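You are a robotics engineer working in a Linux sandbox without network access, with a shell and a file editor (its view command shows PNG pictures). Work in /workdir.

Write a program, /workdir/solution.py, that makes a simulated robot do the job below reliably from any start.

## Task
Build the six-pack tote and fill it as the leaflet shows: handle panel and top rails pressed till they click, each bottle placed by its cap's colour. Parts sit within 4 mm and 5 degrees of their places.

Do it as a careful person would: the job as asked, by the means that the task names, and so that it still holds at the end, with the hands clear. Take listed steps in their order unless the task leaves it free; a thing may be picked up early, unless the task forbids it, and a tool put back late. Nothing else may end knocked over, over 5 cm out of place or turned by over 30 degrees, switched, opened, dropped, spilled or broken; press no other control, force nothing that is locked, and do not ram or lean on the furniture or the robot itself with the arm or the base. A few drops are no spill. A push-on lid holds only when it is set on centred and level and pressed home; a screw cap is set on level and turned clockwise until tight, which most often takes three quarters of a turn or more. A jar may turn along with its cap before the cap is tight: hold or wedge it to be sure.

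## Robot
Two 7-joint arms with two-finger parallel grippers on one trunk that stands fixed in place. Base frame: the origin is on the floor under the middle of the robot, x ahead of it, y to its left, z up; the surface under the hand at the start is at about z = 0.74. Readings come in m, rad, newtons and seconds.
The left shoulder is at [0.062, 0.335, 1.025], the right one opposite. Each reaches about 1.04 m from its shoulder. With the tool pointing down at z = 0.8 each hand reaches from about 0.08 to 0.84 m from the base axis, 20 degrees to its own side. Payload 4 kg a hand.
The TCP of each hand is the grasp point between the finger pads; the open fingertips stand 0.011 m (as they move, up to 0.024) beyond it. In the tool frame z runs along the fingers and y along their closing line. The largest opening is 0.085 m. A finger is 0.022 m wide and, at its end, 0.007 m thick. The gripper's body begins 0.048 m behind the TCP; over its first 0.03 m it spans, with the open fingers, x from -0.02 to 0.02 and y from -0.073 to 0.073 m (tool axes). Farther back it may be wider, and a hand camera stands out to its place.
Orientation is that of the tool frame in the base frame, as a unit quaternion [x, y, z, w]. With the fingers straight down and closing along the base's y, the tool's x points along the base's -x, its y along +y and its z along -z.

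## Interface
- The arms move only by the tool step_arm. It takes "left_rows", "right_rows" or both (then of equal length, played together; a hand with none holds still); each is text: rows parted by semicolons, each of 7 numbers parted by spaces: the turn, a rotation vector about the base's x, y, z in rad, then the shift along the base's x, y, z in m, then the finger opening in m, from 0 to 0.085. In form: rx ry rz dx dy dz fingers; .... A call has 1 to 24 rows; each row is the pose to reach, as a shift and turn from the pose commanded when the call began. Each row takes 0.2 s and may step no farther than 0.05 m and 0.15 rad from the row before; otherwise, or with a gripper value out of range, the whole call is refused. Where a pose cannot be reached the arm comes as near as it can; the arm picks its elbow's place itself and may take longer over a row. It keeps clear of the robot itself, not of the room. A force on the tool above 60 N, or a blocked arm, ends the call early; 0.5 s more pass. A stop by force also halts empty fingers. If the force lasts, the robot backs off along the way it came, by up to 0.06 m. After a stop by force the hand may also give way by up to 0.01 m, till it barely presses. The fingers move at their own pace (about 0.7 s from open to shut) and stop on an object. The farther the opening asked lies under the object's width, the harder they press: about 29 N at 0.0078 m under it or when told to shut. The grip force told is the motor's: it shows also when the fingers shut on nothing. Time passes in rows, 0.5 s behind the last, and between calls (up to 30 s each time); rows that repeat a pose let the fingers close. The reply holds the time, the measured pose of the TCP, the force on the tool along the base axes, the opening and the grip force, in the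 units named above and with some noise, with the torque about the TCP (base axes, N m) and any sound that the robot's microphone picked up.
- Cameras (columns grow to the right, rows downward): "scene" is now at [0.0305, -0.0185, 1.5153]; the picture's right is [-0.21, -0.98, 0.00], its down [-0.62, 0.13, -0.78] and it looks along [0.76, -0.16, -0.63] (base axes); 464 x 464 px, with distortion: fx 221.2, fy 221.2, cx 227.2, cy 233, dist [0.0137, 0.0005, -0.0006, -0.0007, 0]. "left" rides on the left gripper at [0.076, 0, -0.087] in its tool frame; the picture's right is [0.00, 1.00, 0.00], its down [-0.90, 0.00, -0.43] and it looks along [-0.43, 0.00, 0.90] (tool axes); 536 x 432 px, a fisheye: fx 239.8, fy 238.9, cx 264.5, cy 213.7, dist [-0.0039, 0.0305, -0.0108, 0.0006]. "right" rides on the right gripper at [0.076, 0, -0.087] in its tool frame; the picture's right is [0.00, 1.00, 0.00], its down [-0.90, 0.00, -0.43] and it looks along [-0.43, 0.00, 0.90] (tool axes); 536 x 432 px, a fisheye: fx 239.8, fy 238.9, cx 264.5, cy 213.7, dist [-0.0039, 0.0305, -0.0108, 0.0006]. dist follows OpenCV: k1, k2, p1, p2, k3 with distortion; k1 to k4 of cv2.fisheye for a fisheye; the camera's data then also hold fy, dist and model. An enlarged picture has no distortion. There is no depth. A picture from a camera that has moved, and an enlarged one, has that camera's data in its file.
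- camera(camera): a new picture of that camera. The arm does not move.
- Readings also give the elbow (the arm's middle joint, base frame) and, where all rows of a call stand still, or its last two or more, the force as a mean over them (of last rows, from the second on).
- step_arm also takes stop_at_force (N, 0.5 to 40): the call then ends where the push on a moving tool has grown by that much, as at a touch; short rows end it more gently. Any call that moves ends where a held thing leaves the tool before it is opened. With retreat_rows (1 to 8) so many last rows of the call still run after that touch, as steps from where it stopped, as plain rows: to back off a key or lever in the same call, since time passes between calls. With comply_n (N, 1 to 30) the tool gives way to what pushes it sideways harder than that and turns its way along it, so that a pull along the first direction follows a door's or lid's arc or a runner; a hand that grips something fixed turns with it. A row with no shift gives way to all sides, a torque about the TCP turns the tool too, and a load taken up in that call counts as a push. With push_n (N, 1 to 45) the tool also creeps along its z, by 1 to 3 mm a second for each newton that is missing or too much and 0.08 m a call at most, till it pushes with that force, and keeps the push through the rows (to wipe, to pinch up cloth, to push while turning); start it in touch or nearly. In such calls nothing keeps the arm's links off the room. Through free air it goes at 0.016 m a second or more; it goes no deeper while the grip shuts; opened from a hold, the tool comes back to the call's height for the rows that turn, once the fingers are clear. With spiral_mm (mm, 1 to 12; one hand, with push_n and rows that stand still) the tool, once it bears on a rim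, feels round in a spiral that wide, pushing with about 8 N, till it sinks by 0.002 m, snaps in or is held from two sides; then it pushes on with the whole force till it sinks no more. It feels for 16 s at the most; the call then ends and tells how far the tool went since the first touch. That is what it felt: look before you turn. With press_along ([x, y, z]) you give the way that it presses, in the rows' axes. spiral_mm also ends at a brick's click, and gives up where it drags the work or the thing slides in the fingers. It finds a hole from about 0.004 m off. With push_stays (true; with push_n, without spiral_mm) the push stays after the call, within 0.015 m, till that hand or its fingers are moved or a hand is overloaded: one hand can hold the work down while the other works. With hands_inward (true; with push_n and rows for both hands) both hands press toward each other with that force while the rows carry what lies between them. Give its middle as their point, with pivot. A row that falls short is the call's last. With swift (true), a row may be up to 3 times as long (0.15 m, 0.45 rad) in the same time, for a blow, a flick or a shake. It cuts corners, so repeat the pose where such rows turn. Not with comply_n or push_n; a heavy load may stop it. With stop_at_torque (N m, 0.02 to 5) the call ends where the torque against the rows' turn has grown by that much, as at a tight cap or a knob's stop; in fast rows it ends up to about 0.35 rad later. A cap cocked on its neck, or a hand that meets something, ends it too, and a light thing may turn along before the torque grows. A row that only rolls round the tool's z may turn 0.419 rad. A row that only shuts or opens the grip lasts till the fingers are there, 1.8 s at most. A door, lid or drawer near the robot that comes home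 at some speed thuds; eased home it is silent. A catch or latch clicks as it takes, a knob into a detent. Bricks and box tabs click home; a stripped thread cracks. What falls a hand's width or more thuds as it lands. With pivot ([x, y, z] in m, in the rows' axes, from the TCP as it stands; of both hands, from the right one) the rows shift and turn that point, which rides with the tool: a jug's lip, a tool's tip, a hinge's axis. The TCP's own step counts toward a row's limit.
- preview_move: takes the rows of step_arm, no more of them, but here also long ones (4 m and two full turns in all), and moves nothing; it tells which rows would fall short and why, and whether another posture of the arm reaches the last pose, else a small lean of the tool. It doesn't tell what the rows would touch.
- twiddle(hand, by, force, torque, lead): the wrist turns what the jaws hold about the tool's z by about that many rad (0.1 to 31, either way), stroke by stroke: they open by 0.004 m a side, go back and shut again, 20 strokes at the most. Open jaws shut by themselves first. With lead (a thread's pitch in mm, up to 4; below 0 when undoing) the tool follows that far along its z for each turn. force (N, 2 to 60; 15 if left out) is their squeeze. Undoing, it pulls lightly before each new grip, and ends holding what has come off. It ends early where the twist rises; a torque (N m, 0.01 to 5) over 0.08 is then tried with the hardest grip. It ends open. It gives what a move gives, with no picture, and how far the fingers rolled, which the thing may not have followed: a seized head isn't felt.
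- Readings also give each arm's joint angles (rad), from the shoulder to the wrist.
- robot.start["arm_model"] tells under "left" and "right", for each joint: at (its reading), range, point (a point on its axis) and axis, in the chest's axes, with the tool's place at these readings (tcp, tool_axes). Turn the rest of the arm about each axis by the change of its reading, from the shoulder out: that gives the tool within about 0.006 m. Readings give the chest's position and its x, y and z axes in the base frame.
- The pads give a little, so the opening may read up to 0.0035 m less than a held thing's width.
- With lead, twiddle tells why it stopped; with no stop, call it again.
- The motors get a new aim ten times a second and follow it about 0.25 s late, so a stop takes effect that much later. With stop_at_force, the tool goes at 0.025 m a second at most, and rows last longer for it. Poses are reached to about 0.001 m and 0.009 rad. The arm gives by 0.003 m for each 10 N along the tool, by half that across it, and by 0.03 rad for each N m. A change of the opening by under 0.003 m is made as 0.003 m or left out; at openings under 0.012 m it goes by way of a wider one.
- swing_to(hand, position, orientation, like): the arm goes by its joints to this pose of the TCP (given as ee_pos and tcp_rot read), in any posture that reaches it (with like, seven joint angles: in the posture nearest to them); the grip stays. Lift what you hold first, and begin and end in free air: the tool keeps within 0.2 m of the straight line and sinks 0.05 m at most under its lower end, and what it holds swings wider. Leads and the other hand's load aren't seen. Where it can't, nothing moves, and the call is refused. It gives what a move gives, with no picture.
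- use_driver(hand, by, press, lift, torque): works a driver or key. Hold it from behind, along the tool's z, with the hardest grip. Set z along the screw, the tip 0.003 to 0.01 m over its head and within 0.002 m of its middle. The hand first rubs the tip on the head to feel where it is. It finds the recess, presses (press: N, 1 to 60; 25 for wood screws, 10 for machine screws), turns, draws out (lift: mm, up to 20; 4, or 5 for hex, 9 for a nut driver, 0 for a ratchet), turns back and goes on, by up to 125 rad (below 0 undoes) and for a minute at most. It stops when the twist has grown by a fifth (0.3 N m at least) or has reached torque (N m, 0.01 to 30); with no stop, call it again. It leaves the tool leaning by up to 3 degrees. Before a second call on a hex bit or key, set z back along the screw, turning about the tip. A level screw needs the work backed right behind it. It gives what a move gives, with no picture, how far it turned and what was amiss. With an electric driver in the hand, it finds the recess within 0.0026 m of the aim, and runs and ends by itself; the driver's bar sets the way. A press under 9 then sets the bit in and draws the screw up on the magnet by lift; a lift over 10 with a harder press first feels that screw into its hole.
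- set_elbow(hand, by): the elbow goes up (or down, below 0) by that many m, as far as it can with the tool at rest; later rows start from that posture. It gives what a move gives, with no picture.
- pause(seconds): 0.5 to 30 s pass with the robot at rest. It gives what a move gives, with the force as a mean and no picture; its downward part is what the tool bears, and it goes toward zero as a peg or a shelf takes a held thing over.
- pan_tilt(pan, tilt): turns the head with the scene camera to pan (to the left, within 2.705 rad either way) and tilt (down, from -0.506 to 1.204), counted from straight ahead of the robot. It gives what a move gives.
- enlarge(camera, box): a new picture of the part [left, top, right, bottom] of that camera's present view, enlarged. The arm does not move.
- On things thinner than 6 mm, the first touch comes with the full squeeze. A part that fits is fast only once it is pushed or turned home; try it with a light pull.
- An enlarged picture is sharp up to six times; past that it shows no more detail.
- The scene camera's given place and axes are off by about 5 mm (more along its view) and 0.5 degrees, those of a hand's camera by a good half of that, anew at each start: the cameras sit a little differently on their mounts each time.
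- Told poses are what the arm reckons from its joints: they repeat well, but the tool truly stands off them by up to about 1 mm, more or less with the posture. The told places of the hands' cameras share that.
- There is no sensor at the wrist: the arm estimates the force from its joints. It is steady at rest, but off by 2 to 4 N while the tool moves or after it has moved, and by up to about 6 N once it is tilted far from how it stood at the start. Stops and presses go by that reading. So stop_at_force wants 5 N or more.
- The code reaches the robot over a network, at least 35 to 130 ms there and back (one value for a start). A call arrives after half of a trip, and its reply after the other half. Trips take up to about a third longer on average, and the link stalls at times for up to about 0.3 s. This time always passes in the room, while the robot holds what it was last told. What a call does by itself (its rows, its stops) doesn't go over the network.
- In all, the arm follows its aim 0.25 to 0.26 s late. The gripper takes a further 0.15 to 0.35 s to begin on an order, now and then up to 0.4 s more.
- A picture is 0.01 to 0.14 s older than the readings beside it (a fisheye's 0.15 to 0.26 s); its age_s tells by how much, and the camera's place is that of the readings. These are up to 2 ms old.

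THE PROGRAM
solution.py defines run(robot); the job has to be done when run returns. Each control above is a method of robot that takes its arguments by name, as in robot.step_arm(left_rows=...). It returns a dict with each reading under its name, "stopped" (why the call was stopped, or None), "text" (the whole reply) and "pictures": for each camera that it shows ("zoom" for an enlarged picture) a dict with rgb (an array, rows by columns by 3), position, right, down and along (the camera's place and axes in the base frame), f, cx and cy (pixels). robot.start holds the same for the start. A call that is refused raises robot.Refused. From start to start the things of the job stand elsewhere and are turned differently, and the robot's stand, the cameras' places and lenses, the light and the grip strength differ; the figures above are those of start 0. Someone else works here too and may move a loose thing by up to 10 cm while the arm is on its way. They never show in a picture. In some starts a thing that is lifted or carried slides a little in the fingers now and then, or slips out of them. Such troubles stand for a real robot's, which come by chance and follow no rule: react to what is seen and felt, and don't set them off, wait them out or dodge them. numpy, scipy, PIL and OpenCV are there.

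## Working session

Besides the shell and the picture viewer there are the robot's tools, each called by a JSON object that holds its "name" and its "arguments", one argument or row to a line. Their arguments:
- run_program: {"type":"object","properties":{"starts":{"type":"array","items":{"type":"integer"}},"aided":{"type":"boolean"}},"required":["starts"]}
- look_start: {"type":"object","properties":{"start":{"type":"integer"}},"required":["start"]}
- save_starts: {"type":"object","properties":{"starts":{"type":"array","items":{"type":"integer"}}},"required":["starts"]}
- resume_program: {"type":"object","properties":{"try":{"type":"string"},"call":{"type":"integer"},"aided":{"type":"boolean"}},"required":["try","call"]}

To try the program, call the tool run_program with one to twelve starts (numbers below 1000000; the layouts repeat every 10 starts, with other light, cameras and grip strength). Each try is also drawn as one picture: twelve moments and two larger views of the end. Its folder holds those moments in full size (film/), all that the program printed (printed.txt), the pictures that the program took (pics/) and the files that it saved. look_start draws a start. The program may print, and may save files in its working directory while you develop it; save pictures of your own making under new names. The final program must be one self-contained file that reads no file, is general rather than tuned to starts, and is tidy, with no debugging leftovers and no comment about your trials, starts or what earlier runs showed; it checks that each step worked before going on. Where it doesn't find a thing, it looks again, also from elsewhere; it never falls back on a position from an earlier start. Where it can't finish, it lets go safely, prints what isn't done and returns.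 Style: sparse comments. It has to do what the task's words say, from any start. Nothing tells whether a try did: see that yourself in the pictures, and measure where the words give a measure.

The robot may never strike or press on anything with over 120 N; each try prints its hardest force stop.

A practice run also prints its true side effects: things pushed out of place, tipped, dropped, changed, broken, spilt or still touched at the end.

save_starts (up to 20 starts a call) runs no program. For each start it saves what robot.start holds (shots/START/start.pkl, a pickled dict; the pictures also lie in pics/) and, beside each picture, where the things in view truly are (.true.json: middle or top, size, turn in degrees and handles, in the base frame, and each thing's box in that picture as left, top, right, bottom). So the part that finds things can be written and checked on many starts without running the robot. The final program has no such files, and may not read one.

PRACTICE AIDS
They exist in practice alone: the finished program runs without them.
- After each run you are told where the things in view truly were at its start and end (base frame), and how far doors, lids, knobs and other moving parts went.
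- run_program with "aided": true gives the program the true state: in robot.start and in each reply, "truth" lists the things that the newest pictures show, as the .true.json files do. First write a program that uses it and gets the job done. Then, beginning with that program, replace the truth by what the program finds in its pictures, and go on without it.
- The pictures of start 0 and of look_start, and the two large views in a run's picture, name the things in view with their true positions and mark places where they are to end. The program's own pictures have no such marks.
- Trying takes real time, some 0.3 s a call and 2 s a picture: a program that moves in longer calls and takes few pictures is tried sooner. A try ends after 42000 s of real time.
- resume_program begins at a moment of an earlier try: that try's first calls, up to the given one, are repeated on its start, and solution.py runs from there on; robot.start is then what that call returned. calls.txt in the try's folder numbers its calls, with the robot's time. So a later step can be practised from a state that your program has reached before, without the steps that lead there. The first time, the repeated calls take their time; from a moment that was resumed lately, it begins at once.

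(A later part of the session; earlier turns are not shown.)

{"name": "run_program", "arguments": {
  "starts": [170,171,172,173,174,175,176,177,178,179,182,187]
}}

```text
start 170: the program ran to its end; ended at 2400 s after 1222 calls; force stops 0; side effects: tote bottle is still touched; picture: runs/050_start170/film.png
truly, at the start (base frame, m): tote floor middle [0.705, -0.185, 0.748], turned -93.0 degrees; end panel middle [0.626, 0.095, 0.806], turned -79.0 degrees; cross divider middle [0.641, 0.02, 0.787], turned 11.0 degrees; end panel middle [0.618, 0.132, 0.806], turned -79.0 degrees; cross divider middle [0.633, 0.057, 0.787], turned 11.0 degrees; plain slat middle [0.75, -0.377, 0.762], turned 5.0 degrees; plain slat middle [0.753, -0.411, 0.762], turned 5.0 degrees; name slat middle [0.756, -0.445, 0.762], turned 5.0 degrees; name slat middle [0.759, -0.479, 0.762], turned 5.0 degrees; plain slat middle [0.762, -0.513, 0.762], turned 5.0 degrees; plain slat middle [0.765, -0.547, 0.762], turned 5.0 degrees; yellow-capped bottle middle [0.605, 0.323, 0.853], turned -170.0 degrees; red-capped bottle middle [0.695, 0.334, 0.853], turned -82.0 degrees; blue-capped bottle middle [0.883, 0.147, 0.853], turned 87.0 degrees; yellow-capped bottle middle [0.715, -0.686, 0.853], turned -84.0 degrees; red-capped bottle middle [0.828, -0.679, 0.853], turned 117.0 degrees
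truly, at the end (base frame, m): tote floor middle [0.621, -0.19, 0.748], turned -95.0 degrees; end panel middle [0.629, -0.082, 0.804], turned 85.0 degrees; cross divider middle [0.624, -0.155, 0.785], turned 175.0 degrees; end panel middle [0.612, -0.297, 0.804], turned -95.0 degrees; cross divider middle [0.618, -0.224, 0.785], turned -5.0 degrees; plain slat middle [0.55, -0.183, 0.772], turned 85.0 degrees; name slat middle [0.55, -0.184, 0.804], turned 85.0 degrees; plain slat middle [0.691, -0.195, 0.835], turned 85.0 degrees; plain slat middle [0.55, -0.183, 0.835], turned 85.0 degrees; yellow-capped bottle middle [0.606, 0.322, 0.883], turned 160.0 degrees; red-capped bottle middle [0.585, -0.187, 0.869], turned -57.0 degrees; blue-capped bottle middle [0.883, 0.147, 0.853], turned 87.0 degrees; yellow-capped bottle middle [0.58, -0.257, 0.869], turned 17.0 degrees; red-capped bottle middle [0.657, -0.193, 0.869], turned 142.0 degrees; blue-capped bottle middle [0.59, -0.116, 0.869], turned -64.0 degrees; handle panel middle [0.621, -0.19, 0.853], turned -95.0 degrees
Trouble('the left arm has no free way')

start 171: the program ran to its end; ended at 1704 s after 586 calls; force stops 0; side effects: none; picture: runs/050_start171/film.png
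truly, at the start (base frame, m): tote floor middle [0.719, -0.164, 0.748], turned -85.0 degrees; end panel middle [0.69, 0.112, 0.806], turned -78.0 degrees; cross divider middle [0.705, 0.038, 0.787], turned 12.0 degrees; end panel middle [0.682, 0.149, 0.806], turned -78.0 degrees; cross divider middle [0.697, 0.075, 0.787], turned 12.0 degrees; plain slat middle [0.622, -0.354, 0.762], turned 20.0 degrees; plain slat middle [0.634, -0.386, 0.762], turned 20.0 degrees; name slat middle [0.646, -0.418, 0.762], turned 20.0 degrees; name slat middle [0.657, -0.45, 0.762], turned 20.0 degrees; plain slat middle [0.669, -0.482, 0.762], turned 20.0 degrees; plain slat middle [0.681, -0.514, 0.762], turned 20.0 degrees; yellow-capped bottle middle [0.569, 0.32, 0.853], turned -101.0 degrees; red-capped bottle middle [0.689, 0.312, 0.853], turned -66.0 degrees; blue-capped bottle middle [0.895, 0.358, 0.853], turned 170.0 degrees; yellow-capped bottle middle [0.664, -0.604, 0.853], turned 84.0 degrees; red-capped bottle middle [0.862, -0.667, 0.853], turned 110.0 degrees
truly, at the end (base frame, m): tote floor middle [0.614, -0.167, 0.748], turned -85.0 degrees; end panel middle [0.603, -0.059, 0.804], turned 95.0 degrees; cross divider middle [0.703, -0.015, 0.787], turned 3.0 degrees; end panel middle [0.624, -0.274, 0.804], turned -85.0 degrees; cross divider middle [0.794, -0.067, 0.757], turned 36.0 degrees; plain slat middle [0.622, -0.354, 0.762], turned 20.0 degrees; plain slat middle [0.634, -0.386, 0.762], turned 20.0 degrees; name slat middle [0.646, -0.418, 0.762], turned 20.0 degrees; name slat middle [0.657, -0.45, 0.762], turned 20.0 degrees; plain slat middle [0.669, -0.482, 0.762], turned 20.0 degrees; plain slat middle [0.681, -0.514, 0.762], turned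 20.0 degrees; yellow-capped bottle middle [0.569, 0.32, 0.853], turned -101.0 degrees; red-capped bottle middle [0.689, 0.312, 0.853], turned -66.0 degrees; blue-capped bottle middle [0.895, 0.358, 0.853], turned 170.0 degrees; yellow-capped bottle middle [0.664, -0.604, 0.853], turned 84.0 degrees; red-capped bottle middle [0.862, -0.667, 0.853], turned 110.0 degrees
RuntimeError('gave up: the top rail is not to be seen')

start 172: the program ran to its end; ended at 1830 s after 1130 calls; force stops 0; side effects: none; picture: runs/050_start172/film.png
truly, at the start (base frame, m): tote floor middle [0.709, -0.131, 0.748], turned -96.0 degrees; end panel middle [0.661, 0.135, 0.806], turned -91.0 degrees; cross divider middle [0.659, 0.059, 0.787], turned -1.0 degrees; end panel middle [0.662, 0.173, 0.806], turned -91.0 degrees; cross divider middle [0.66, 0.097, 0.787], turned -1.0 degrees; plain slat middle [0.664, -0.353, 0.762], turned 27.0 degrees; plain slat middle [0.679, -0.384, 0.762], turned 27.0 degrees; name slat middle [0.694, -0.414, 0.762], turned 27.0 degrees; name slat middle [0.71, -0.444, 0.762], turned 27.0 degrees; plain slat middle [0.725, -0.475, 0.762], turned 27.0 degrees; plain slat middle [0.74, -0.505, 0.762], turned 27.0 degrees; yellow-capped bottle middle [0.6, 0.298, 0.853], turned -28.0 degrees; red-capped bottle middle [0.761, 0.382, 0.853], turned -63.0 degrees; blue-capped bottle middle [0.921, 0.286, 0.853], turned -67.0 degrees; yellow-capped bottle middle [0.74, -0.607, 0.853], turned 91.0 degrees; red-capped bottle middle [0.942, -0.589, 0.853], turned 135.0 degrees
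truly, at the end (base frame, m): tote floor middle [0.625, -0.121, 0.748], turned -96.0 degrees; end panel middle [0.636, -0.013, 0.804], turned 84.0 degrees; cross divider middle [0.629, -0.086, 0.785], turned -6.0 degrees; end panel middle [0.615, -0.228, 0.804], turned -96.0 degrees; cross divider middle [0.622, -0.156, 0.785], turned -6.0 degrees; plain slat middle [0.554, -0.114, 0.772], turned 84.0 degrees; name slat middle [0.554, -0.113, 0.804], turned 84.0 degrees; plain slat middle [0.696, -0.128, 0.835], turned 85.0 degrees; plain slat middle [0.554, -0.113, 0.835], turned 84.0 degrees; yellow-capped bottle middle [0.597, -0.047, 0.869], turned -34.0 degrees; red-capped bottle middle [0.661, -0.124, 0.869], turned -54.0 degrees; blue-capped bottle middle [0.582, -0.186, 0.869], turned -73.0 degrees; yellow-capped bottle middle [0.669, -0.055, 0.869], turned 160.0 degrees; red-capped bottle middle [0.59, -0.117, 0.869], turned 160.0 degrees; blue-capped bottle middle [0.656, -0.194, 0.869], turned -119.0 degrees; handle panel middle [0.625, -0.121, 0.853], turned -96.0 degrees

start 173: the program ran to its end; ended at 1825 s after 1097 calls; force stops 0; side effects: none; picture: runs/050_start173/film.png
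truly, at the start (base frame, m): tote floor middle [0.72, -0.15, 0.748], turned -90.0 degrees; end panel middle [0.656, 0.132, 0.806], turned -102.0 degrees; cross divider middle [0.641, 0.058, 0.787], turned -12.0 degrees; end panel middle [0.664, 0.17, 0.806], turned -102.0 degrees; cross divider middle [0.648, 0.095, 0.787], turned -12.0 degrees; plain slat middle [0.736, -0.332, 0.762], turned 17.0 degrees; plain slat middle [0.747, -0.365, 0.762], turned 17.0 degrees; name slat middle [0.757, -0.397, 0.762], turned 17.0 degrees; name slat middle [0.767, -0.429, 0.762], turned 17.0 degrees; plain slat middle [0.777, -0.462, 0.762], turned 17.0 degrees; plain slat middle [0.787, -0.494, 0.762], turned 17.0 degrees; yellow-capped bottle middle [0.615, 0.392, 0.853], turned -91.0 degrees; red-capped bottle middle [0.695, 0.297, 0.853], turned -102.0 degrees; blue-capped bottle middle [0.864, 0.395, 0.853], turned 6.0 degrees; yellow-capped bottle middle [0.663, -0.592, 0.853], turned 15.0 degrees; red-capped bottle middle [0.862, -0.641, 0.853], turned -166.0 degrees
truly, at the end (base frame, m): tote floor middle [0.626, -0.13, 0.748], turned -90.0 degrees; end panel middle [0.626, -0.022, 0.804], turned 90.0 degrees; cross divider middle [0.625, -0.165, 0.785], turned 0.0 degrees; end panel middle [0.625, -0.238, 0.804], turned -90.0 degrees; cross divider middle [0.626, -0.095, 0.785], turned 0.0 degrees; plain slat middle [0.554, -0.129, 0.772], turned 90.0 degrees; name slat middle [0.555, -0.129, 0.804], turned 90.0 degrees; plain slat middle [0.697, -0.131, 0.835], turned 90.0 degrees; plain slat middle [0.554, -0.129, 0.835], turned 90.0 degrees; yellow-capped bottle middle [0.591, -0.061, 0.869], turned -151.0 degrees; red-capped bottle middle [0.66, -0.129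, 0.869], turned -73.0 degrees; blue-capped bottle middle [0.591, -0.199, 0.869], turned -10.0 degrees; yellow-capped bottle middle [0.662, -0.059, 0.869], turned 104.0 degrees; red-capped bottle middle [0.591, -0.131, 0.869], turned -121.0 degrees; blue-capped bottle middle [0.663, -0.2, 0.869], turned -115.0 degrees; handle panel middle [0.626, -0.13, 0.853], turned -90.0 degrees

start 174: the program ran to its end; ended at 2037 s after 1152 calls; force stops 0; side effects: none; picture: runs/050_start174/film.png
truly, at the start (base frame, m): tote floor middle [0.74, -0.194, 0.748], turned -94.0 degrees; end panel middle [0.619, 0.063, 0.806], turned -92.0 degrees; cross divider middle [0.617, -0.013, 0.787], turned -2.0 degrees; end panel middle [0.62, 0.101, 0.806], turned -92.0 degrees; cross divider middle [0.618, 0.025, 0.787], turned -2.0 degrees; plain slat middle [0.692, -0.356, 0.762], turned 2.0 degrees; plain slat middle [0.693, -0.39, 0.762], turned 2.0 degrees; name slat middle [0.694, -0.424, 0.762], turned 2.0 degrees; name slat middle [0.695, -0.458, 0.762], turned 2.0 degrees; plain slat middle [0.696, -0.492, 0.762], turned 2.0 degrees; plain slat middle [0.697, -0.526, 0.762], turned 2.0 degrees; yellow-capped bottle middle [0.595, 0.276, 0.853], turned -117.0 degrees; red-capped bottle middle [0.689, 0.307, 0.853], turned -100.0 degrees; blue-capped bottle middle [0.804, 0.237, 0.853], turned 63.0 degrees; yellow-capped bottle middle [0.621, -0.591, 0.853], turned -89.0 degrees; red-capped bottle middle [0.904, -0.666, 0.853], turned 40.0 degrees
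truly, at the end (base frame, m): tote floor middle [0.606, -0.164, 0.748], turned -94.0 degrees; end panel middle [0.614, -0.056, 0.804], turned 86.0 degrees; cross divider middle [0.608, -0.129, 0.785], turned -4.0 degrees; end panel middle [0.598, -0.271, 0.804], turned -94.0 degrees; cross divider middle [0.603, -0.199, 0.785], turned -4.0 degrees; plain slat middle [0.535, -0.158, 0.772], turned 86.0 degrees; name slat middle [0.677, -0.169, 0.804], turned 86.0 degrees; name slat middle [0.535, -0.158, 0.804], turned 86.0 degrees; plain slat middle [0.677, -0.169, 0.835], turned 86.0 degrees; plain slat middle [0.535, -0.158, 0.835], turned 86.0 degrees; yellow-capped bottle middle [0.575, -0.091, 0.869], turned -165.0 degrees; red-capped bottle middle [0.641, -0.167, 0.869], turned -75.0 degrees; blue-capped bottle middle [0.565, -0.23, 0.869], turned 43.0 degrees; yellow-capped bottle middle [0.648, -0.096, 0.869], turned 11.0 degrees; red-capped bottle middle [0.571, -0.161, 0.869], turned 65.0 degrees; blue-capped bottle middle [0.638, -0.235, 0.869], turned 35.0 degrees

start 175: the program ran to its end; ended at 1896 s after 1118 calls; force stops 0; side effects: none; picture: runs/050_start175/film.png
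truly, at the start (base frame, m): tote floor middle [0.712, -0.169, 0.748], turned -91.0 degrees; end panel middle [0.714, 0.121, 0.806], turned -87.0 degrees; cross divider middle [0.718, 0.045, 0.787], turned 3.0 degrees; end panel middle [0.711, 0.159, 0.806], turned -87.0 degrees; cross divider middle [0.716, 0.083, 0.787], turned 3.0 degrees; plain slat middle [0.668, -0.366, 0.762], turned 16.0 degrees; plain slat middle [0.677, -0.399, 0.762], turned 16.0 degrees; name slat middle [0.686, -0.432, 0.762], turned 16.0 degrees; name slat middle [0.696, -0.465, 0.762], turned 16.0 degrees; plain slat middle [0.705, -0.497, 0.762], turned 16.0 degrees; plain slat middle [0.714, -0.53, 0.762], turned 16.0 degrees; yellow-capped bottle middle [0.568, 0.308, 0.853], turned 148.0 degrees; red-capped bottle middle [0.751, 0.313, 0.853], turned 154.0 degrees; blue-capped bottle middle [0.901, 0.304, 0.853], turned -15.0 degrees; yellow-capped bottle middle [0.708, -0.638, 0.853], turned -70.0 degrees; red-capped bottle middle [0.891, -0.6, 0.853], turned -133.0 degrees
truly, at the end (base frame, m): tote floor middle [0.601, -0.162, 0.748], turned -90.0 degrees; end panel middle [0.6, -0.054, 0.804], turned 90.0 degrees; cross divider middle [0.601, -0.127, 0.785], turned 0.0 degrees; end panel middle [0.601, -0.27, 0.804], turned -90.0 degrees; cross divider middle [0.601, -0.197, 0.785], turned 0.0 degrees; plain slat middle [0.53, -0.162, 0.772], turned 90.0 degrees; name slat middle [0.53, -0.162, 0.804], turned 90.0 degrees; plain slat middle [0.672, -0.161, 0.835], turned 90.0 degrees; plain slat middle [0.53, -0.163, 0.835], turned 90.0 degrees; yellow-capped bottle middle [0.565, -0.092, 0.869], turned 163.0 degrees; red-capped bottle middle [0.637, -0.163, 0.869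], turned -176.0 degrees; blue-capped bottle middle [0.566, -0.232, 0.869], turned 15.0 degrees; yellow-capped bottle middle [0.636, -0.091, 0.869], turned 20.0 degrees; red-capped bottle middle [0.564, -0.162, 0.869], turned -132.0 degrees; blue-capped bottle middle [0.637, -0.232, 0.869], turned -32.0 degrees; handle panel middle [0.601, -0.162, 0.853], turned -90.0 degrees

start 176: the program ran to its end; ended at 2019 s after 1169 calls; force stops 0; side effects: none; picture: runs/050_start176/film.png
truly, at the start (base frame, m): tote floor middle [0.733, -0.151, 0.748], turned -90.0 degrees; end panel middle [0.72, 0.088, 0.806], turned -93.0 degrees; cross divider middle [0.716, 0.012, 0.787], turned -3.0 degrees; end panel middle [0.722, 0.126, 0.806], turned -93.0 degrees; cross divider middle [0.718, 0.05, 0.787], turned -3.0 degrees; plain slat middle [0.723, -0.31, 0.762], turned 1.0 degrees; plain slat middle [0.723, -0.344, 0.762], turned 1.0 degrees; name slat middle [0.724, -0.378, 0.762], turned 1.0 degrees; name slat middle [0.724, -0.412, 0.762], turned 1.0 degrees; plain slat middle [0.724, -0.446, 0.762], turned 1.0 degrees; plain slat middle [0.725, -0.48, 0.762], turned 1.0 degrees; yellow-capped bottle middle [0.602, 0.361, 0.853], turned -152.0 degrees; red-capped bottle middle [0.713, 0.268, 0.853], turned 153.0 degrees; blue-capped bottle middle [0.949, 0.232, 0.853], turned -177.0 degrees; yellow-capped bottle middle [0.685, -0.607, 0.853], turned -58.0 degrees; red-capped bottle middle [0.89, -0.555, 0.853], turned 22.0 degrees
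truly, at the end (base frame, m): tote floor middle [0.607, -0.15, 0.748], turned -90.0 degrees; end panel middle [0.607, -0.042, 0.804], turned 90.0 degrees; cross divider middle [0.607, -0.115, 0.785], turned 0.0 degrees; end panel middle [0.607, -0.258, 0.804], turned -90.0 degrees; cross divider middle [0.607, -0.185, 0.785], turned 0.0 degrees; plain slat middle [0.536, -0.15, 0.772], turned 90.0 degrees; name slat middle [0.536, -0.15, 0.804], turned 90.0 degrees; plain slat middle [0.678, -0.15, 0.835], turned 90.0 degrees; plain slat middle [0.536, -0.15, 0.835], turned 90.0 degrees; yellow-capped bottle middle [0.571, -0.081, 0.869], turned 129.0 degrees; red-capped bottle middle [0.642, -0.151, 0.869], turned -177.0 degrees; blue-capped bottle middle [0.572, -0.219, 0.869], turned -176.0 degrees; yellow-capped bottle middle [0.645, -0.079, 0.869], turned 32.0 degrees; red-capped bottle middle [0.57, -0.149, 0.869], turned 22.0 degrees; blue-capped bottle middle [0.643, -0.219, 0.869], turned -135.0 degrees; handle panel middle [0.607, -0.15, 0.853], turned -90.0 degrees

start 177: the program ran to its end; ended at 1955 s after 1127 calls; force stops 0; side effects: none; picture: runs/050_start177/film.png
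truly, at the start (base frame, m): tote floor middle [0.747, -0.148, 0.748], turned -95.0 degrees; end panel middle [0.674, 0.111, 0.806], turned -75.0 degrees; cross divider middle [0.693, 0.037, 0.787], turned 15.0 degrees; end panel middle [0.664, 0.148, 0.806], turned -75.0 degrees; cross divider middle [0.683, 0.074, 0.787], turned 15.0 degrees; plain slat middle [0.794, -0.349, 0.762], turned -21.0 degrees; plain slat middle [0.782, -0.381, 0.762], turned -21.0 degrees; name slat middle [0.77, -0.413, 0.762], turned -21.0 degrees; name slat middle [0.758, -0.445, 0.762], turned -21.0 degrees; plain slat middle [0.746, -0.477, 0.762], turned -21.0 degrees; plain slat middle [0.733, -0.508, 0.762], turned -21.0 degrees; yellow-capped bottle middle [0.614, 0.316, 0.853], turned 98.0 degrees; red-capped bottle middle [0.7, 0.289, 0.853], turned -102.0 degrees; blue-capped bottle middle [0.909, 0.249, 0.853], turned -120.0 degrees; yellow-capped bottle middle [0.708, -0.612, 0.853], turned -80.0 degrees; red-capped bottle middle [0.938, -0.55, 0.853], turned -44.0 degrees
truly, at the end (base frame, m): tote floor middle [0.617, -0.151, 0.748], turned -95.0 degrees; end panel middle [0.625, -0.043, 0.804], turned 85.0 degrees; cross divider middle [0.614, -0.186, 0.785], turned -4.0 degrees; end panel middle [0.609, -0.259, 0.804], turned -94.0 degrees; cross divider middle [0.62, -0.116, 0.785], turned -5.0 degrees; plain slat middle [0.546, -0.145, 0.835], turned 86.0 degrees; plain slat middle [0.688, -0.157, 0.835], turned 86.0 degrees; name slat middle [0.546, -0.145, 0.804], turned 86.0 degrees; name slat middle [0.688, -0.156, 0.804], turned 86.0 degrees; plain slat middle [0.546, -0.145, 0.772], turned 86.0 degrees; yellow-capped bottle middle [0.587, -0.078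, 0.869], turned 93.0 degrees; red-capped bottle middle [0.652, -0.153, 0.869], turned -77.0 degrees; blue-capped bottle middle [0.575, -0.218, 0.869], turned -80.0 degrees; yellow-capped bottle middle [0.657, -0.084, 0.869], turned 5.0 degrees; red-capped bottle middle [0.581, -0.15, 0.869], turned -34.0 degrees; blue-capped bottle middle [0.648, -0.223, 0.869], turned -69.0 degrees

start 178: the program ran to its end; ended at 1818 s after 1072 calls; force stops 0; side effects: none; picture: runs/050_start178/film.png
truly, at the start (base frame, m): tote floor middle [0.732, -0.17, 0.748], turned -89.0 degrees; end panel middle [0.675, 0.102, 0.806], turned -102.0 degrees; cross divider middle [0.659, 0.028, 0.787], turned -12.0 degrees; end panel middle [0.683, 0.14, 0.806], turned -102.0 degrees; cross divider middle [0.667, 0.065, 0.787], turned -12.0 degrees; plain slat middle [0.655, -0.351, 0.762], turned -5.0 degrees; plain slat middle [0.652, -0.385, 0.762], turned -5.0 degrees; name slat middle [0.649, -0.419, 0.762], turned -5.0 degrees; name slat middle [0.646, -0.453, 0.762], turned -5.0 degrees; plain slat middle [0.643, -0.487, 0.762], turned -5.0 degrees; plain slat middle [0.64, -0.521, 0.762], turned -5.0 degrees; yellow-capped bottle middle [0.568, 0.401, 0.853], turned -113.0 degrees; red-capped bottle middle [0.629, 0.301, 0.853], turned -9.0 degrees; blue-capped bottle middle [0.844, 0.285, 0.853], turned 76.0 degrees; yellow-capped bottle middle [0.707, -0.618, 0.853], turned -85.0 degrees; red-capped bottle middle [0.851, -0.599, 0.853], turned -65.0 degrees
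truly, at the end (base frame, m): tote floor middle [0.613, -0.167, 0.748], turned -89.0 degrees; end panel middle [0.61, -0.059, 0.804], turned 91.0 degrees; cross divider middle [0.614, -0.202, 0.785], turned 1.0 degrees; end panel middle [0.616, -0.275, 0.804], turned -89.0 degrees; cross divider middle [0.612, -0.132, 0.785], turned 1.0 degrees; plain slat middle [0.542, -0.168, 0.835], turned 92.0 degrees; name slat middle [0.542, -0.168, 0.804], turned 92.0 degrees; plain slat middle [0.542, -0.168, 0.772], turned 91.0 degrees; plain slat middle [0.684, -0.164, 0.835], turned 91.0 degrees; yellow-capped bottle middle [0.577, -0.099, 0.869], turned -171.0 degrees; red-capped bottle middle [0.577, -0.166, 0.869], turned 23.0 degrees; blue-capped bottle middle [0.58, -0.236, 0.869], turned 108.0 degrees; yellow-capped bottle middle [0.648, -0.096, 0.869], turned 7.0 degrees; red-capped bottle middle [0.649, -0.166, 0.869], turned -48.0 degrees; blue-capped bottle middle [0.652, -0.235, 0.869], turned 136.0 degrees; handle panel middle [0.613, -0.167, 0.853], turned -89.0 degrees

start 179: the program ran to its end; ended at 1928 s after 1169 calls; force stops 0; side effects: none; picture: runs/050_start179/film.png
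truly, at the start (base frame, m): tote floor middle [0.696, -0.142, 0.748], turned 89.0 degrees; end panel middle [0.675, 0.141, 0.806], turned -93.0 degrees; cross divider middle [0.671, 0.065, 0.787], turned -3.0 degrees; end panel middle [0.677, 0.179, 0.806], turned -93.0 degrees; cross divider middle [0.673, 0.103, 0.787], turned -3.0 degrees; plain slat middle [0.676, -0.329, 0.762], turned 4.0 degrees; plain slat middle [0.679, -0.362, 0.762], turned 4.0 degrees; name slat middle [0.681, -0.396, 0.762], turned 4.0 degrees; name slat middle [0.684, -0.43, 0.762], turned 4.0 degrees; plain slat middle [0.686, -0.464, 0.762], turned 4.0 degrees; plain slat middle [0.689, -0.498, 0.762], turned 4.0 degrees; yellow-capped bottle middle [0.591, 0.328, 0.853], turned -100.0 degrees; red-capped bottle middle [0.717, 0.331, 0.853], turned -103.0 degrees; blue-capped bottle middle [0.909, 0.335, 0.853], turned -165.0 degrees; yellow-capped bottle middle [0.697, -0.641, 0.853], turned 49.0 degrees; red-capped bottle middle [0.9, -0.706, 0.853], turned 59.0 degrees
truly, at the end (base frame, m): tote floor middle [0.617, -0.113, 0.748], turned 90.0 degrees; end panel middle [0.616, -0.005, 0.804], turned 90.0 degrees; cross divider middle [0.616, -0.078, 0.785], turned 0.0 degrees; end panel middle [0.617, -0.221, 0.804], turned -90.0 degrees; cross divider middle [0.617, -0.148, 0.785], turned 0.0 degrees; plain slat middle [0.545, -0.114, 0.772], turned 90.0 degrees; name slat middle [0.687, -0.113, 0.804], turned 90.0 degrees; name slat middle [0.545, -0.114, 0.804], turned 90.0 degrees; plain slat middle [0.687, -0.112, 0.835], turned 90.0 degrees; plain slat middle [0.545, -0.113, 0.835], turned 90.0 degrees; yellow-capped bottle middle [0.58, -0.044, 0.869], turned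 -99.0 degrees; red-capped bottle middle [0.654, -0.112, 0.869], turned -72.0 degrees; blue-capped bottle middle [0.58, -0.182, 0.869], turned -179.0 degrees; yellow-capped bottle middle [0.653, -0.043, 0.869], turned 140.0 degrees; red-capped bottle middle [0.579, -0.114, 0.869], turned 89.0 degrees; blue-capped bottle middle [0.653, -0.183, 0.869], turned -155.0 degrees

start 182: the program ran to its end; ended at 1858 s after 1136 calls; force stops 0; side effects: none; picture: runs/050_start182/film.png
truly, at the start (base frame, m): tote floor middle [0.709, -0.131, 0.748], turned -96.0 degrees; end panel middle [0.661, 0.135, 0.806], turned -91.0 degrees; cross divider middle [0.659, 0.059, 0.787], turned -1.0 degrees; end panel middle [0.662, 0.173, 0.806], turned -91.0 degrees; cross divider middle [0.66, 0.097, 0.787], turned -1.0 degrees; plain slat middle [0.664, -0.353, 0.762], turned 27.0 degrees; plain slat middle [0.679, -0.384, 0.762], turned 27.0 degrees; name slat middle [0.694, -0.414, 0.762], turned 27.0 degrees; name slat middle [0.71, -0.444, 0.762], turned 27.0 degrees; plain slat middle [0.725, -0.475, 0.762], turned 27.0 degrees; plain slat middle [0.74, -0.505, 0.762], turned 27.0 degrees; yellow-capped bottle middle [0.6, 0.298, 0.853], turned -28.0 degrees; red-capped bottle middle [0.761, 0.382, 0.853], turned -63.0 degrees; blue-capped bottle middle [0.921, 0.286, 0.853], turned -67.0 degrees; yellow-capped bottle middle [0.74, -0.607, 0.853], turned 91.0 degrees; red-capped bottle middle [0.942, -0.589, 0.853], turned 135.0 degrees
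truly, at the end (base frame, m): tote floor middle [0.623, -0.123, 0.748], turned -96.0 degrees; end panel middle [0.633, -0.015, 0.804], turned 84.0 degrees; cross divider middle [0.626, -0.088, 0.785], turned -5.0 degrees; end panel middle [0.612, -0.23, 0.804], turned -95.0 degrees; cross divider middle [0.62, -0.158, 0.785], turned -6.0 degrees; plain slat middle [0.552, -0.116, 0.772], turned 84.0 degrees; name slat middle [0.552, -0.116, 0.804], turned 84.0 degrees; plain slat middle [0.694, -0.13, 0.835], turned 85.0 degrees; plain slat middle [0.552, -0.117, 0.835], turned 84.0 degrees; yellow-capped bottle middle [0.594, -0.05, 0.869], turned -30.0 degrees; red-capped bottle middle [0.66, -0.126, 0.869], turned -98.0 degrees; blue-capped bottle middle [0.58, -0.188, 0.869], turned -72.0 degrees; yellow-capped bottle middle [0.666, -0.056, 0.869], turned 156.0 degrees; red-capped bottle middle [0.588, -0.121, 0.869], turned 145.0 degrees; blue-capped bottle middle [0.653, -0.195, 0.869], turned -119.0 degrees; handle panel middle [0.623, -0.123, 0.853], turned -95.0 degrees

start 187: the program ran to its end; ended at 1914 s after 1145 calls; force stops 0; side effects: none; picture: runs/050_start187/film.png
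truly, at the start (base frame, m): tote floor middle [0.747, -0.148, 0.748], turned -95.0 degrees; end panel middle [0.674, 0.111, 0.806], turned -75.0 degrees; cross divider middle [0.693, 0.037, 0.787], turned 15.0 degrees; end panel middle [0.664, 0.148, 0.806], turned -75.0 degrees; cross divider middle [0.683, 0.074, 0.787], turned 15.0 degrees; plain slat middle [0.794, -0.349, 0.762], turned -21.0 degrees; plain slat middle [0.782, -0.381, 0.762], turned -21.0 degrees; name slat middle [0.77, -0.413, 0.762], turned -21.0 degrees; name slat middle [0.758, -0.445, 0.762], turned -21.0 degrees; plain slat middle [0.746, -0.477, 0.762], turned -21.0 degrees; plain slat middle [0.733, -0.508, 0.762], turned -21.0 degrees; yellow-capped bottle middle [0.614, 0.316, 0.853], turned 98.0 degrees; red-capped bottle middle [0.7, 0.289, 0.853], turned -102.0 degrees; blue-capped bottle middle [0.909, 0.249, 0.853], turned -120.0 degrees; yellow-capped bottle middle [0.708, -0.612, 0.853], turned -80.0 degrees; red-capped bottle middle [0.938, -0.55, 0.853], turned -44.0 degrees
truly, at the end (base frame, m): tote floor middle [0.612, -0.14, 0.748], turned -95.0 degrees; end panel middle [0.622, -0.032, 0.804], turned 85.0 degrees; cross divider middle [0.615, -0.105, 0.785], turned -5.0 degrees; end panel middle [0.603, -0.247, 0.804], turned -95.0 degrees; cross divider middle [0.609, -0.175, 0.785], turned -5.0 degrees; plain slat middle [0.542, -0.133, 0.835], turned 85.0 degrees; plain slat middle [0.683, -0.146, 0.835], turned 85.0 degrees; name slat middle [0.541, -0.133, 0.804], turned 85.0 degrees; plain slat middle [0.541, -0.134, 0.772], turned 85.0 degrees; yellow-capped bottle middle [0.584, -0.067, 0.869], turned 93.0 degrees; red-capped bottle middle [0.649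, -0.142, 0.869], turned -77.0 degrees; blue-capped bottle middle [0.57, -0.206, 0.869], turned -80.0 degrees; yellow-capped bottle middle [0.654, -0.073, 0.869], turned 5.0 degrees; red-capped bottle middle [0.576, -0.137, 0.869], turned -34.0 degrees; blue-capped bottle middle [0.643, -0.214, 0.869], turned -73.0 degrees; handle panel middle [0.612, -0.14, 0.853], turned -95.0 degrees
```

```bash
cd /workdir; ls runs/050_start170 | head -50 | tr '\n' ' '; echo; head -40 runs/050_start170/notes.txt | cut -c1-220; echo ...; grep -n -E "AGAIN|DROP|ADOPT|DONE|PLAN|RELAY" runs/050_start170/notes.txt | cut -c1-200 | tail -50
```

```text
calls.txt film film.png log.pkl notes.txt pics printed.txt solution.py state_0.pkl state_1.pkl state_10.pkl state_11.pkl state_12.pkl state_13.pkl state_14.pkl state_15.pkl state_16.pkl state_17.pkl state_2.pkl state_3.pkl state_4.pkl state_5.pkl state_6.pkl state_7.pkl state_8.pkl state_9.pkl state_e10.pkl state_e11.pkl state_e12.pkl state_e13.pkl state_e14.pkl state_e15.pkl state_e16.pkl state_e17.pkl state_e18.pkl state_e19.pkl state_e20.pkl state_e21.pkl state_e22.pkl state_e7.pkl state_e8.pkl state_e9.pkl state_l2.pkl state_l3.pkl state_l4.pkl state_l6.pkl state_t2.pkl state_t3.pkl state_t4.pkl state_t6.pkl 
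  35   89 calibrated [705.1 -183.9 756.3|0.00 0.00 -2.94] [-3.17  0.83 -2.38  0.1   0.07 -0.03] [ 1.83  1.76  0.75 -0.05  0.24 -0.12] [-1.68  2.   -1.42  0.04 -0.07 -0.27]
  41   89 located leaflet 0.60 [1016.4 -147.6 740.2|-0.01 0.01 0.20]
  56   89 leaflet ['yellow', 'red', 'blue', 'yellow', 'red', 'blue'] [0.99 0.96 0.82 0.98 0.97 0.86]
  57   89 work place [617.0 -167.9 756.3|0.00 0.00 -2.96]
  62  105 approach top rail 0.99 0.99 [-0.11  0.53 -0.02 -0.   -0.   -0.07]
  65  110 took 18.00 41.10 [ 0.31 -0.44 -0.12  0.   -0.    0.18]
  77  132 approach floor 1.00 1.00 [-0.23 -0.73  0.04 -0.   -0.   -0.06]
  83  147 pushed floor True [804.9 -189.9 757.5|-179.98 -20.01 -3.03] [617.0 -167.9 756.3|0.00 0.00 -2.96] [618.9 -175.4 756.3|0.02 -0.00 -3.35]
  84  147 work place [618.9 -167.4 756.3|0.00 0.00 -3.35]
  92  162 approach top rail 0.98 0.98 [-1.5  -0.42 -0.1   0.    0.01  0.07]
  95  168 took 18.00 40.70 [ 0.83  0.46 -0.71 -0.06  0.11  0.07]
 110  198 approach top rail 1.00 1.00 [ 0.66  0.31  0.01 -0.   -0.   -0.03]
 113  204 took 18.00 40.90 [ 0.13 -0.67  0.5   0.18 -0.01  0.18]
 121  218 STATE 0
 122  218 PLAN end panel left 0.10 [626.8 95.8 853.8|179.91 -6.98 -168.70] [625.2 -67.6 851.5|-179.98 -7.00 -3.36]
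 128  230 approach end panel 0.88 0.95 [ 0.   -0.71  0.42 -0.15 -0.03 -0.04]
 131  236 took 12.00 40.80 [0.04 0.35 0.21 0.03 0.2  0.09]
 138  256 watch [699.3 -171.1 832.8|180.00 -50.00 100.00]
 143  264 sight 0.99 554 0.98 332 [ 0.08 -0.23  0.03  0.    0.    0.05] [-1.54 -0.49  0.04 -0.52  0.11 -0.2 ]
 143  264 room 30.00 0.00
 150  271 sight 1.00 652 0.99 481 [-0.04  0.06  0.02  0.    0.    0.01] [ 0.09 -0.03 -0.28  0.07  0.07 -0.01]
 155  280 down [0.06 0.05 0.56 0.11 0.21 0.15] [0.5 0.2 2.1]
 158  280 sight 0.98 538 0.97 275 [-0.02  0.14  0.07  0.    0.    0.  ] [-0.   -0.14 -0.17 -0.05 -0.18 -0.05]
 158  280 seat 0.48 0.37
 163  284 sight 0.97 533 0.98 355 [-0.05  0.2   0.03 -0.    0.   -0.01] [ 0.14 -0.45  0.13 -0.32  0.07  0.02]
 163  284 CHECK end panel True [ 0.43 -0.29  0.42 -0.26  0.1   0.13]
 163  284 STATE 1
 170  300 PLAN end panel left 1.28 [537.0 116.1 854.5|-179.88 -40.03 11.22] [528.8 -278.3 851.9|-179.96 -40.00 -3.33]
 177  311 approach end panel 0.91 0.97 [-1.04 -0.2  -0.19  0.05 -0.01  0.01]
 180  318 took 12.00 41.00 [ 0.39  0.74  0.06 -0.03  0.05  0.12]
 187  334 watch [657.1 -353.5 873.8|180.00 -20.00 80.00]
 191  341 sight 0.95 524 0.92 329 [-0.1  -0.29 -0.05 -0.   -0.01  0.18] [-0.09  0.45  0.46  0.14  0.17 -0.05]
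 191  341 room 30.00 0.00
 198  348 sight 0.99 730 0.95 450 [-0.03 -0.11 -0.02  0.   -0.01 -0.04] [-0.04 -0.16 -0.89  0.    0.04 -0.17]
 202  355 push on 7.65
 203  356 down [ 0.6  -1.56 -0.97 -0.77  0.85 -0.04] [-1.2 -0.4  7.7]
 206  356 sight 0.96 709 0.90 287 [ 1.4  -0.6  -0.03 -0.   -0.01  0.5 ] [-0.61  0.08 -0.2   0.14 -1.46  0.33]
 206  356 seat 1.56 1.91
 211  361 sight 0.94 545 0.92 255 [ 0.07  0.04 -0.01 -0.   -0.    0.01] [-0.51  0.11 -1.17  0.72  0.58 -0.02]
 211  361 CHECK end panel True [-0.5  -0.07 -0.19  0.09 -0.02 -0.23]
...
15: 122  218 PLAN end panel left 0.10 [626.8 95.8 853.8|179.91 -6.98 -168.70] [625.2 -67.6 851.5|-179.98 -7.00 -3.36]
28: 170  300 PLAN end panel left 1.28 [537.0 116.1 854.5|-179.88 -40.03 11.22] [528.8 -278.3 851.9|-179.96 -40.00 -3.33]
42: 217  375 PLAN divider right -0.78 [631.0 18.4 818.7|-179.91 -0.04 11.32] [608.5 -210.8 816.4|-179.98 -0.03 -2.65]
46: 230  403 DROP divider [633.4 -176.2 817.8|0.24 -0.35 0.21] 0.00
47: 230  403 AGAIN the divider has slipped in the fingers
121: 385  792 PLAN divider right -0.65 [642.8 59.8 819.8|-179.86 -7.03 11.25] [628.2 -226.4 817.2|-179.91 -7.10 -4.63]
134: 430  867 PLAN handle panel left -0.51 [611.2 169.9 953.8|-179.71 -50.02 11.00] [620.8 -190.5 951.1|-179.78 -49.90 -94.73]
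156: 500  987 PLAN plain slat right 1.19 [750.8 -376.7 784.7|-179.98 -6.92 4.83] [551.0 -184.4 795.1|179.88 -7.19 85.45]
171: 554 1077 PLAN plain slat right 1.18 [753.4 -410.9 784.6|-179.99 -6.91 4.80] [692.0 -195.8 795.4|179.91 -7.20 85.44]
186: 604 1163 PLAN name slat right 1.18 [756.2 -443.9 784.6|-179.99 -6.91 4.71] [549.8 -184.4 827.5|180.00 -7.19 85.41]
201: 656 1251 PLAN name slat right 1.21 [759.0 -477.1 784.7|-180.00 -6.90 4.66] [691.5 -196.0 827.5|179.96 -7.21 85.40]
216: 707 1339 PLAN plain slat right 1.10 [731.9 -546.2 783.6|-179.99 -49.89 4.19] [546.7 -216.3 858.1|179.94 -50.19 85.46]
231: 763 1437 PLAN plain slat right 1.31 [754.4 -509.6 784.9|-179.98 -6.89 3.88] [691.1 -203.9 859.4|-179.92 -7.19 85.51]
246: 814 1521 PLAN top rail right 1.34 [801.2 -214.8 768.2|-180.00 -14.00 -8.86] [604.3 -77.4 880.3|-179.86 -14.07 -4.53]
250: 822 1536 DROP top rail [825.3 -217.3 769.8|0.01 -0.11 -8.88] 0.00
251: 822 1536 AGAIN the top rail has slipped in the fingers
279: 884 1652 PLAN top rail right 1.28 [558.1 -448.5 766.1|-180.00 -0.01 73.15] [586.7 -297.7 877.8|-179.75 -0.04 -4.91]
299: 943 1742 PLAN red-capped bottle left -0.56 [697.5 335.9 936.4|-179.98 -41.97 -30.05] [584.5 -186.1 952.1|-179.70 -41.99 -5.00]
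312: 985 1816 PLAN yellow-capped bottle right -0.17 [713.9 -684.3 935.3|-179.87 -49.98 -60.13] [579.4 -255.6 951.0|-179.82 -50.16 40.10]
325:1035 1912 PLAN blue-capped bottle right -0.69 [590.5 -680.4 935.3|-179.92 -50.07 -0.10] [590.9 -116.2 951.7|-179.70 -49.84 -19.90]
338:1087 2001 PLAN red-capped bottle right 0.67 [827.2 -678.3 937.2|-179.91 -35.03 -30.08] [656.8 -192.3 953.0|-179.79 -34.94 -4.87]
352:1137 2085 PLAN yellow-capped bottle left 3.78 [606.4 324.8 954.5|-179.93 -39.98 29.92] [650.7 -261.5 969.9|-179.92 -39.86 -49.74]
356:1147 2105 AGAIN the left arm has no free way
358:1147 2105 AGAIN the left arm has no free way
361:1151 2142 AGAIN the yellow-capped bottle keeps sliding
362:1153 2145 PLAN yellow-capped bottle left 3.82 [604.7 322.6 954.4|-180.00 -40.00 29.97] [650.7 -261.5 969.9|-179.92 -39.86 -49.74]
366:1162 2163 AGAIN the left arm has no free way
368:1162 2163 AGAIN the left arm has no free way
371:1166 2200 AGAIN the yellow-capped bottle keeps sliding
372:1168 2203 PLAN yellow-capped bottle left 3.81 [605.0 323.5 954.5|-180.00 -40.00 29.81] [650.7 -261.5 969.9|-179.92 -39.86 -49.74]
376:1177 2223 AGAIN the left arm has no free way
378:1177 2223 AGAIN the left arm has no free way
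381:1181 2260 AGAIN the yellow-capped bottle keeps sliding
382:1183 2264 PLAN yellow-capped bottle left 4.15 [604.8 323.0 954.4|-180.00 -40.00 75.00] [650.7 -261.5 969.9|-179.92 -39.86 -49.74]
386:1192 2283 AGAIN the left arm has no free way
388:1192 2283 AGAIN the left arm has no free way
391:1197 2322 AGAIN the yellow-capped bottle keeps sliding
392:1199 2326 PLAN yellow-capped bottle left 4.12 [606.0 321.0 954.4|-180.00 -40.00 -45.06] [650.7 -261.5 969.9|-179.92 -39.86 -49.74]
396:1208 2345 AGAIN the left arm has no free way
398:1208 2345 AGAIN the left arm has no free way
401:1212 2380 AGAIN the yellow-capped bottle keeps sliding
402:1214 2384 PLAN yellow-capped bottle left 3.89 [605.5 321.8 954.4|180.00 -40.00 -44.95] [650.7 -261.5 969.9|-179.92 -39.86 -49.74]
406:1222 2400 AGAIN the left arm has no free way
```

```bash
cd /workdir; for s in 172 173 174 175 176 177 178 179 182 187; do echo == $s; grep -E "AGAIN|DROP|ADOPT" runs/050_start$s/notes.txt | cut -c1-140; done; echo == 171; grep -n -E "AGAIN|DROP|ADOPT|DONE|PLAN|RELAY|DRAG|PICK|DIRECT|MEET" runs/050_start171/notes.txt | cut -c1-170 | head -60
```

```text
== 172
== 173
 578  938 AGAIN the right arm has flipped over
== 174
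== 175
 116  199 DROP top rail [810.0 -210.4 765.4|-0.46 -0.02 39.06] 0.00
 116  199 AGAIN the top rail has slipped in the fingers
== 176
1036 1783 DROP yellow-capped bottle [601.6 361.2 768.2|-0.19 0.04 -0.42] 28.40
1036 1783 AGAIN the yellow-capped bottle has slipped in the fingers
1043 1790 AGAIN the yellow-capped bottle keeps sliding
== 177
== 178
== 179
  89  154 AGAIN the floor was not where it had been
== 182
 749 1212 AGAIN the fingers did not close on the top rail
 765 1237 AGAIN the top rail was not where it had been
== 187
 648 1066 DROP plain slat [791.7 -353.8 776.1|-0.03 0.12 -20.06] 0.00
 648 1066 AGAIN the plain slat has slipped in the fingers
== 171
30: 167  237 PLAN end panel left -0.02 [689.6 112.0 843.6|179.97 0.02 11.68] [604.3 -58.9 841.2|-179.98 -0.01 -174.30]
44: 220  321 PLAN end panel left 0.92 [600.2 131.5 859.9|179.95 -49.99 11.69] [541.4 -282.3 857.5|179.88 -50.02 5.77]
58: 272  395 PLAN divider left -0.49 [678.2 71.0 828.1|179.93 -29.98 11.77] [598.1 -203.1 825.4|179.98 -30.00 5.73]
62: 285  420 DROP divider [773.9 -74.9 789.5|-0.05 0.10 6.93] 0.00
63: 285  420 AGAIN the divider has slipped in the fingers
95: 351  656 AGAIN the top rail is not to be seen
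119: 399  871 AGAIN the top rail is not to be seen
143: 446 1082 AGAIN the top rail is not to be seen
167: 492 1293 AGAIN the top rail is not to be seen
191: 539 1503 AGAIN the top rail is not to be seen
215: 586 1704 AGAIN the top rail is not to be seen
```

```bash
cd /workdir; sed -n 46,121p runs/050_start170/notes.txt | cut -c1-170; echo; sed -n 58,96p runs/050_start171/notes.txt | cut -c1-170
```

```text
 230  403 DROP divider [633.4 -176.2 817.8|0.24 -0.35 0.21] 0.00
 230  403 AGAIN the divider has slipped in the fingers
 234  412 STATE l2
 238  412 still end panel 1.00 310
 238  412 still end panel 0.99 203
 251  443 marks [ 1.  1. -0. -2. -4.] 11
 251  443 marks [ -0.  -2.  -3.  -5. -12.] 1
 251  443 match divider 0.45 263 [573.2 -139.4 851.9|-72.19 5.59 -93.88]
 252  443 watch [474.9 33.3 938.6|-180.00 -48.00 -60.00]
 260  480 watch [608.6 -333.9 938.6|180.00 -48.00 100.00]
 265  494 marks [-21. -28. -32. -45. -47.] 16
 265  494 marks [197. 195. 114. -19. -23.] 6
 265  494 match divider 0.93 410 [651.3 -139.4 758.7|-88.61 -0.08 -5.05]
 265  494 marks [194.  65.] 0
 265  494 match divider 0.92 409 [651.3 -139.4 758.6|-88.62 -0.06 -5.06]
 265  494 TRACKED divider [648.8 -167.9 759.1|-90.00 0.01 -5.17] [110.28]
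 265  494 STATE t2
 266  494 options []
 266  494 DRAG right False [-22.51 -19.83   0.  ] [734.1 -108.0 785.0|180.00 -40.00 86.38]
 273  538 marks [84. 26.] 0
 273  538 match divider 0.92 178 [650.4 -139.3 759.6|-89.59 -0.04 -5.13]
 273  538 approach divider 0.92 0.92 [-1.29 -0.03 -0.06  0.01  0.03 -0.01]
 279  555 STATE l3
 281  555 still end panel 0.99 309
 281  555 still end panel 0.99 205
 296  589 marks [92. 91. 91. 24.  6.] 3
 296  589 match divider 0.98 171 [628.6 -146.5 758.7|-89.93 0.09 -3.04]
 296  589 marks [91. 35.] 0
 296  589 match divider 0.98 171 [628.5 -146.5 758.8|-89.93 0.10 -3.02]
 296  589 TRACKED divider [627.5 -175.6 759.3|-90.00 0.01 -3.03] [91.94]
 296  589 STATE t3
 296  589 options []
 296  589 DRAG right False [ 35.74 -27.35   0.  ] [542.2 -101.1 783.6|180.00 -8.00 52.57]
 301  617 marks [44. 22.] 0
 301  617 match divider 0.96 85 [627.9 -146.2 759.1|-89.71 0.74 -3.20]
 301  617 approach divider 0.96 0.96 [-1.22 -0.01 -0.02  0.    0.16 -0.01]
 306  633 STATE l4
 308  633 still end panel 1.00 309
 308  633 still end panel 0.99 205
 321  662 marks [87. 85. 83. 45. 44.] 2
 321  662 match divider 0.91 187 [662.1 -167.8 758.7|-90.31 0.04 2.23]
 321  662 marks [90. 30.] 0
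 321  662 match divider 0.91 197 [662.4 -167.8 758.4|-89.99 0.05 2.27]
 321  662 TRACKED divider [663.7 -196.6 759.4|-90.00 0.01 2.25] [118.34]
 321  662 STATE t4
 321  662 options [1.37 1.93 1.96]
 321  662 PICK right 1.56 70.00 [596.4 -164.2 774.2|180.00 0.01 2.25]
 326  687 marks [84. 33.] 0
 326  687 match divider 0.98 159 [661.4 -167.9 758.9|-89.78 0.59 2.32]
 326  687 approach divider 0.98 0.98 [-1.3   0.01 -0.4   0.   -0.   -0.02]
 329  694 took 70.00 40.30 [-0.77 -0.02  0.06  0.11  0.22  0.3 ]
 332  696 marks [82. 23.] 0
 332  696 match divider 0.96 160 [662.4 -168.2 789.5|-90.16 0.02 2.09]
 332  696 gauge [ 0.84 -0.16 -0.14 -0.16  0.16  0.03]
 332  696 MEET right 0.00 [716.2 7.3 1027.7|-11.89 -53.17 11.10] [648.6 -13.2 995.8|-101.25 -53.08 10.64] [671.4 13.2 1084.8|-170.80 39.40 -172.60] True
 340  712 marks [111.  48.] 0
 340  712 match divider 0.95 222 [692.4 8.7 1044.9|-10.98 -53.15 10.35]
 340  712 gauge [-0.02  0.08  0.04  0.26  0.11 -0.32]
 345  721 marks [82. 32.] 0
 345  721 match divider 0.89 188 [692.7 8.7 1044.6|-10.31 -52.98 10.32]
 345  721 gauge [-0.2   0.35 -0.4   0.64  0.17  0.01]
 348  726 took 6.00 39.40 [-0.28 -0.03  0.02 -0.07  0.44 -0.24]
 353  735 marks [28. 23.] 0
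 353  735 match divider 0.91 61 [693.1 8.5 1043.7|-10.43 -54.02 10.67]
 353  735 gauge [ 0.09 -0.01 -0.79  0.17 -1.06  0.02]
 356  751 watch [446.4 -101.0 876.6|180.00 -50.00 -20.00]
 363  763 sight 0.94 849 0.92 94 [ 0.19  0.29 -0.05  0.01  0.01  0.1 ] [-0.72  0.05  0.02 -0.2   0.86 -0.03]
 363  763 room 14.28 0.00
 367  766 sight 0.97 1010 0.96 159 [ 0.31 -0.07 -0.06  0.02  0.   -0.05] [ 0.12 -0.01 -0.13  0.06  0.21  0.08]
 369  770 down [-0.63  0.12  1.1  -0.08  0.13  0.13] [-1.9  0.5  3.7]
 372  770 sight 0.95 850 0.91 83 [-0.22  0.11 -0.02 -0.01  0.02  0.04] [-0.12 -0.08 -0.19 -0.05 -0.42 -0.09]
 372  770 seat 0.40 1.13
 377  774 sight 0.94 872 0.92 101 [-0.07  0.07  0.01 -0.    0.01 -0.02] [-0.32 -0.01 -0.99 -0.12  0.16  0.15]
 377  774 CHECK divider True [-0.25 -0.18 -0.24 -0.24 -0.16  0.16]
 377  774 STATE 3
 385  792 PLAN divider right -0.65 [642.8 59.8 819.8|-179.86 -7.03 11.25] [628.2 -226.4 817.2|-179.91 -7.10 -4.63]

 272  395 PLAN divider left -0.49 [678.2 71.0 828.1|179.93 -29.98 11.77] [598.1 -203.1 825.4|179.98 -30.00 5.73]
 277  404 approach divider 0.94 0.96 [-0.34 -0.25 -0.39  0.05  0.   -0.03]
 280  409 took 6.00 31.00 [-0.08 -0.32 -0.16 -0.24 -0.31  0.01]
 285  420 STOP in row 3 (left hand): the held thing left the tool; the commanded p
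 285  420 DROP divider [773.9 -74.9 789.5|-0.05 0.10 6.93] 0.00
 285  420 AGAIN the divider has slipped in the fingers
 292  433 STATE l2
 294  433 still end panel 0.91 197
 294  433 still end panel 0.99 293
 298  433 MOVED panel rack False 0.18 [690.0 112.2 739.8|-0.06 0.02 11.73] [698.8 60.6 739.2|-0.00 0.04 3.32]
 301  433 located leaflet 0.56 [958.1 -72.6 739.9|0.03 -0.25 -9.84]
 303  433 located top rail 0.28 [784.8 -90.8 739.6|0.00 -0.00 58.33]
 303  433 MOVED top rail True 0.24 [784.8 -90.8 739.6|0.00 -0.00 58.33] [784.8 -90.8 739.6|0.00 -0.00 58.33]
 311  461 marks [ 76.  26. -31. -38. -41.] 8
 311  461 match divider 0.85 190 [796.7 -67.4 754.4|-82.58 3.28 35.94]
 311  461 marks [78. 27.] 0
 311  461 match divider 0.86 190 [796.8 -67.4 754.2|-82.53 3.28 35.91]
 311  461 TRACKED divider [813.7 -91.0 750.4|-82.53 3.28 35.91] [236.26]
 321  498 marks [ 4. -0. -0. -0. -0.] 0
 321  498 marks [ 5.  4. -0.  0. -2.] 0
 321  498 match top rail 0.62 28 [786.1 -91.9 745.8|-0.62 -0.02 59.83]
 322  498 watch [681.2 -53.1 1014.8|180.00 -20.00 -20.00]
 327  534 watch [750.3 -286.2 937.9|180.00 -48.00 80.00]
 330  545 marks [31. -0. -0. -0. -0.] 0
 330  545 marks [31. 31. 30.  3. -1.] 1
 330  545 match top rail 0.73 111 [784.9 -92.6 745.3|-0.98 -0.29 60.24]
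 331  545 watch [756.6 69.0 979.0|-180.00 -35.00 -80.00]
 337  590 watch [632.8 -218.3 937.9|180.00 -48.00 40.00]
 341  602 marks [53. 24. 23. -0. -0.] 0
 341  602 marks [54. 53. 52.  5.  3.] 2
 341  602 match top rail 0.72 195 [785.1 -92.7 745.9|-0.72 -0.92 60.15]
 342  602 watch [660.5 13.5 979.0|180.00 -35.00 -40.00]
 348  645 watch [622.6 -90.8 979.0|180.00 -35.00 0.00]
 351  656 marks [78. 37. 34. -0. -0.] 0
 351  656 marks [79. 79. 77. 12.  2.] 0
 351  656 match top rail 0.73 278 [784.9 -92.6 745.8|-0.82 -0.84 60.22]
 351  656 STATE e3
 351  656 AGAIN the top rail is not to be seen
 351  656 STATE l4
```

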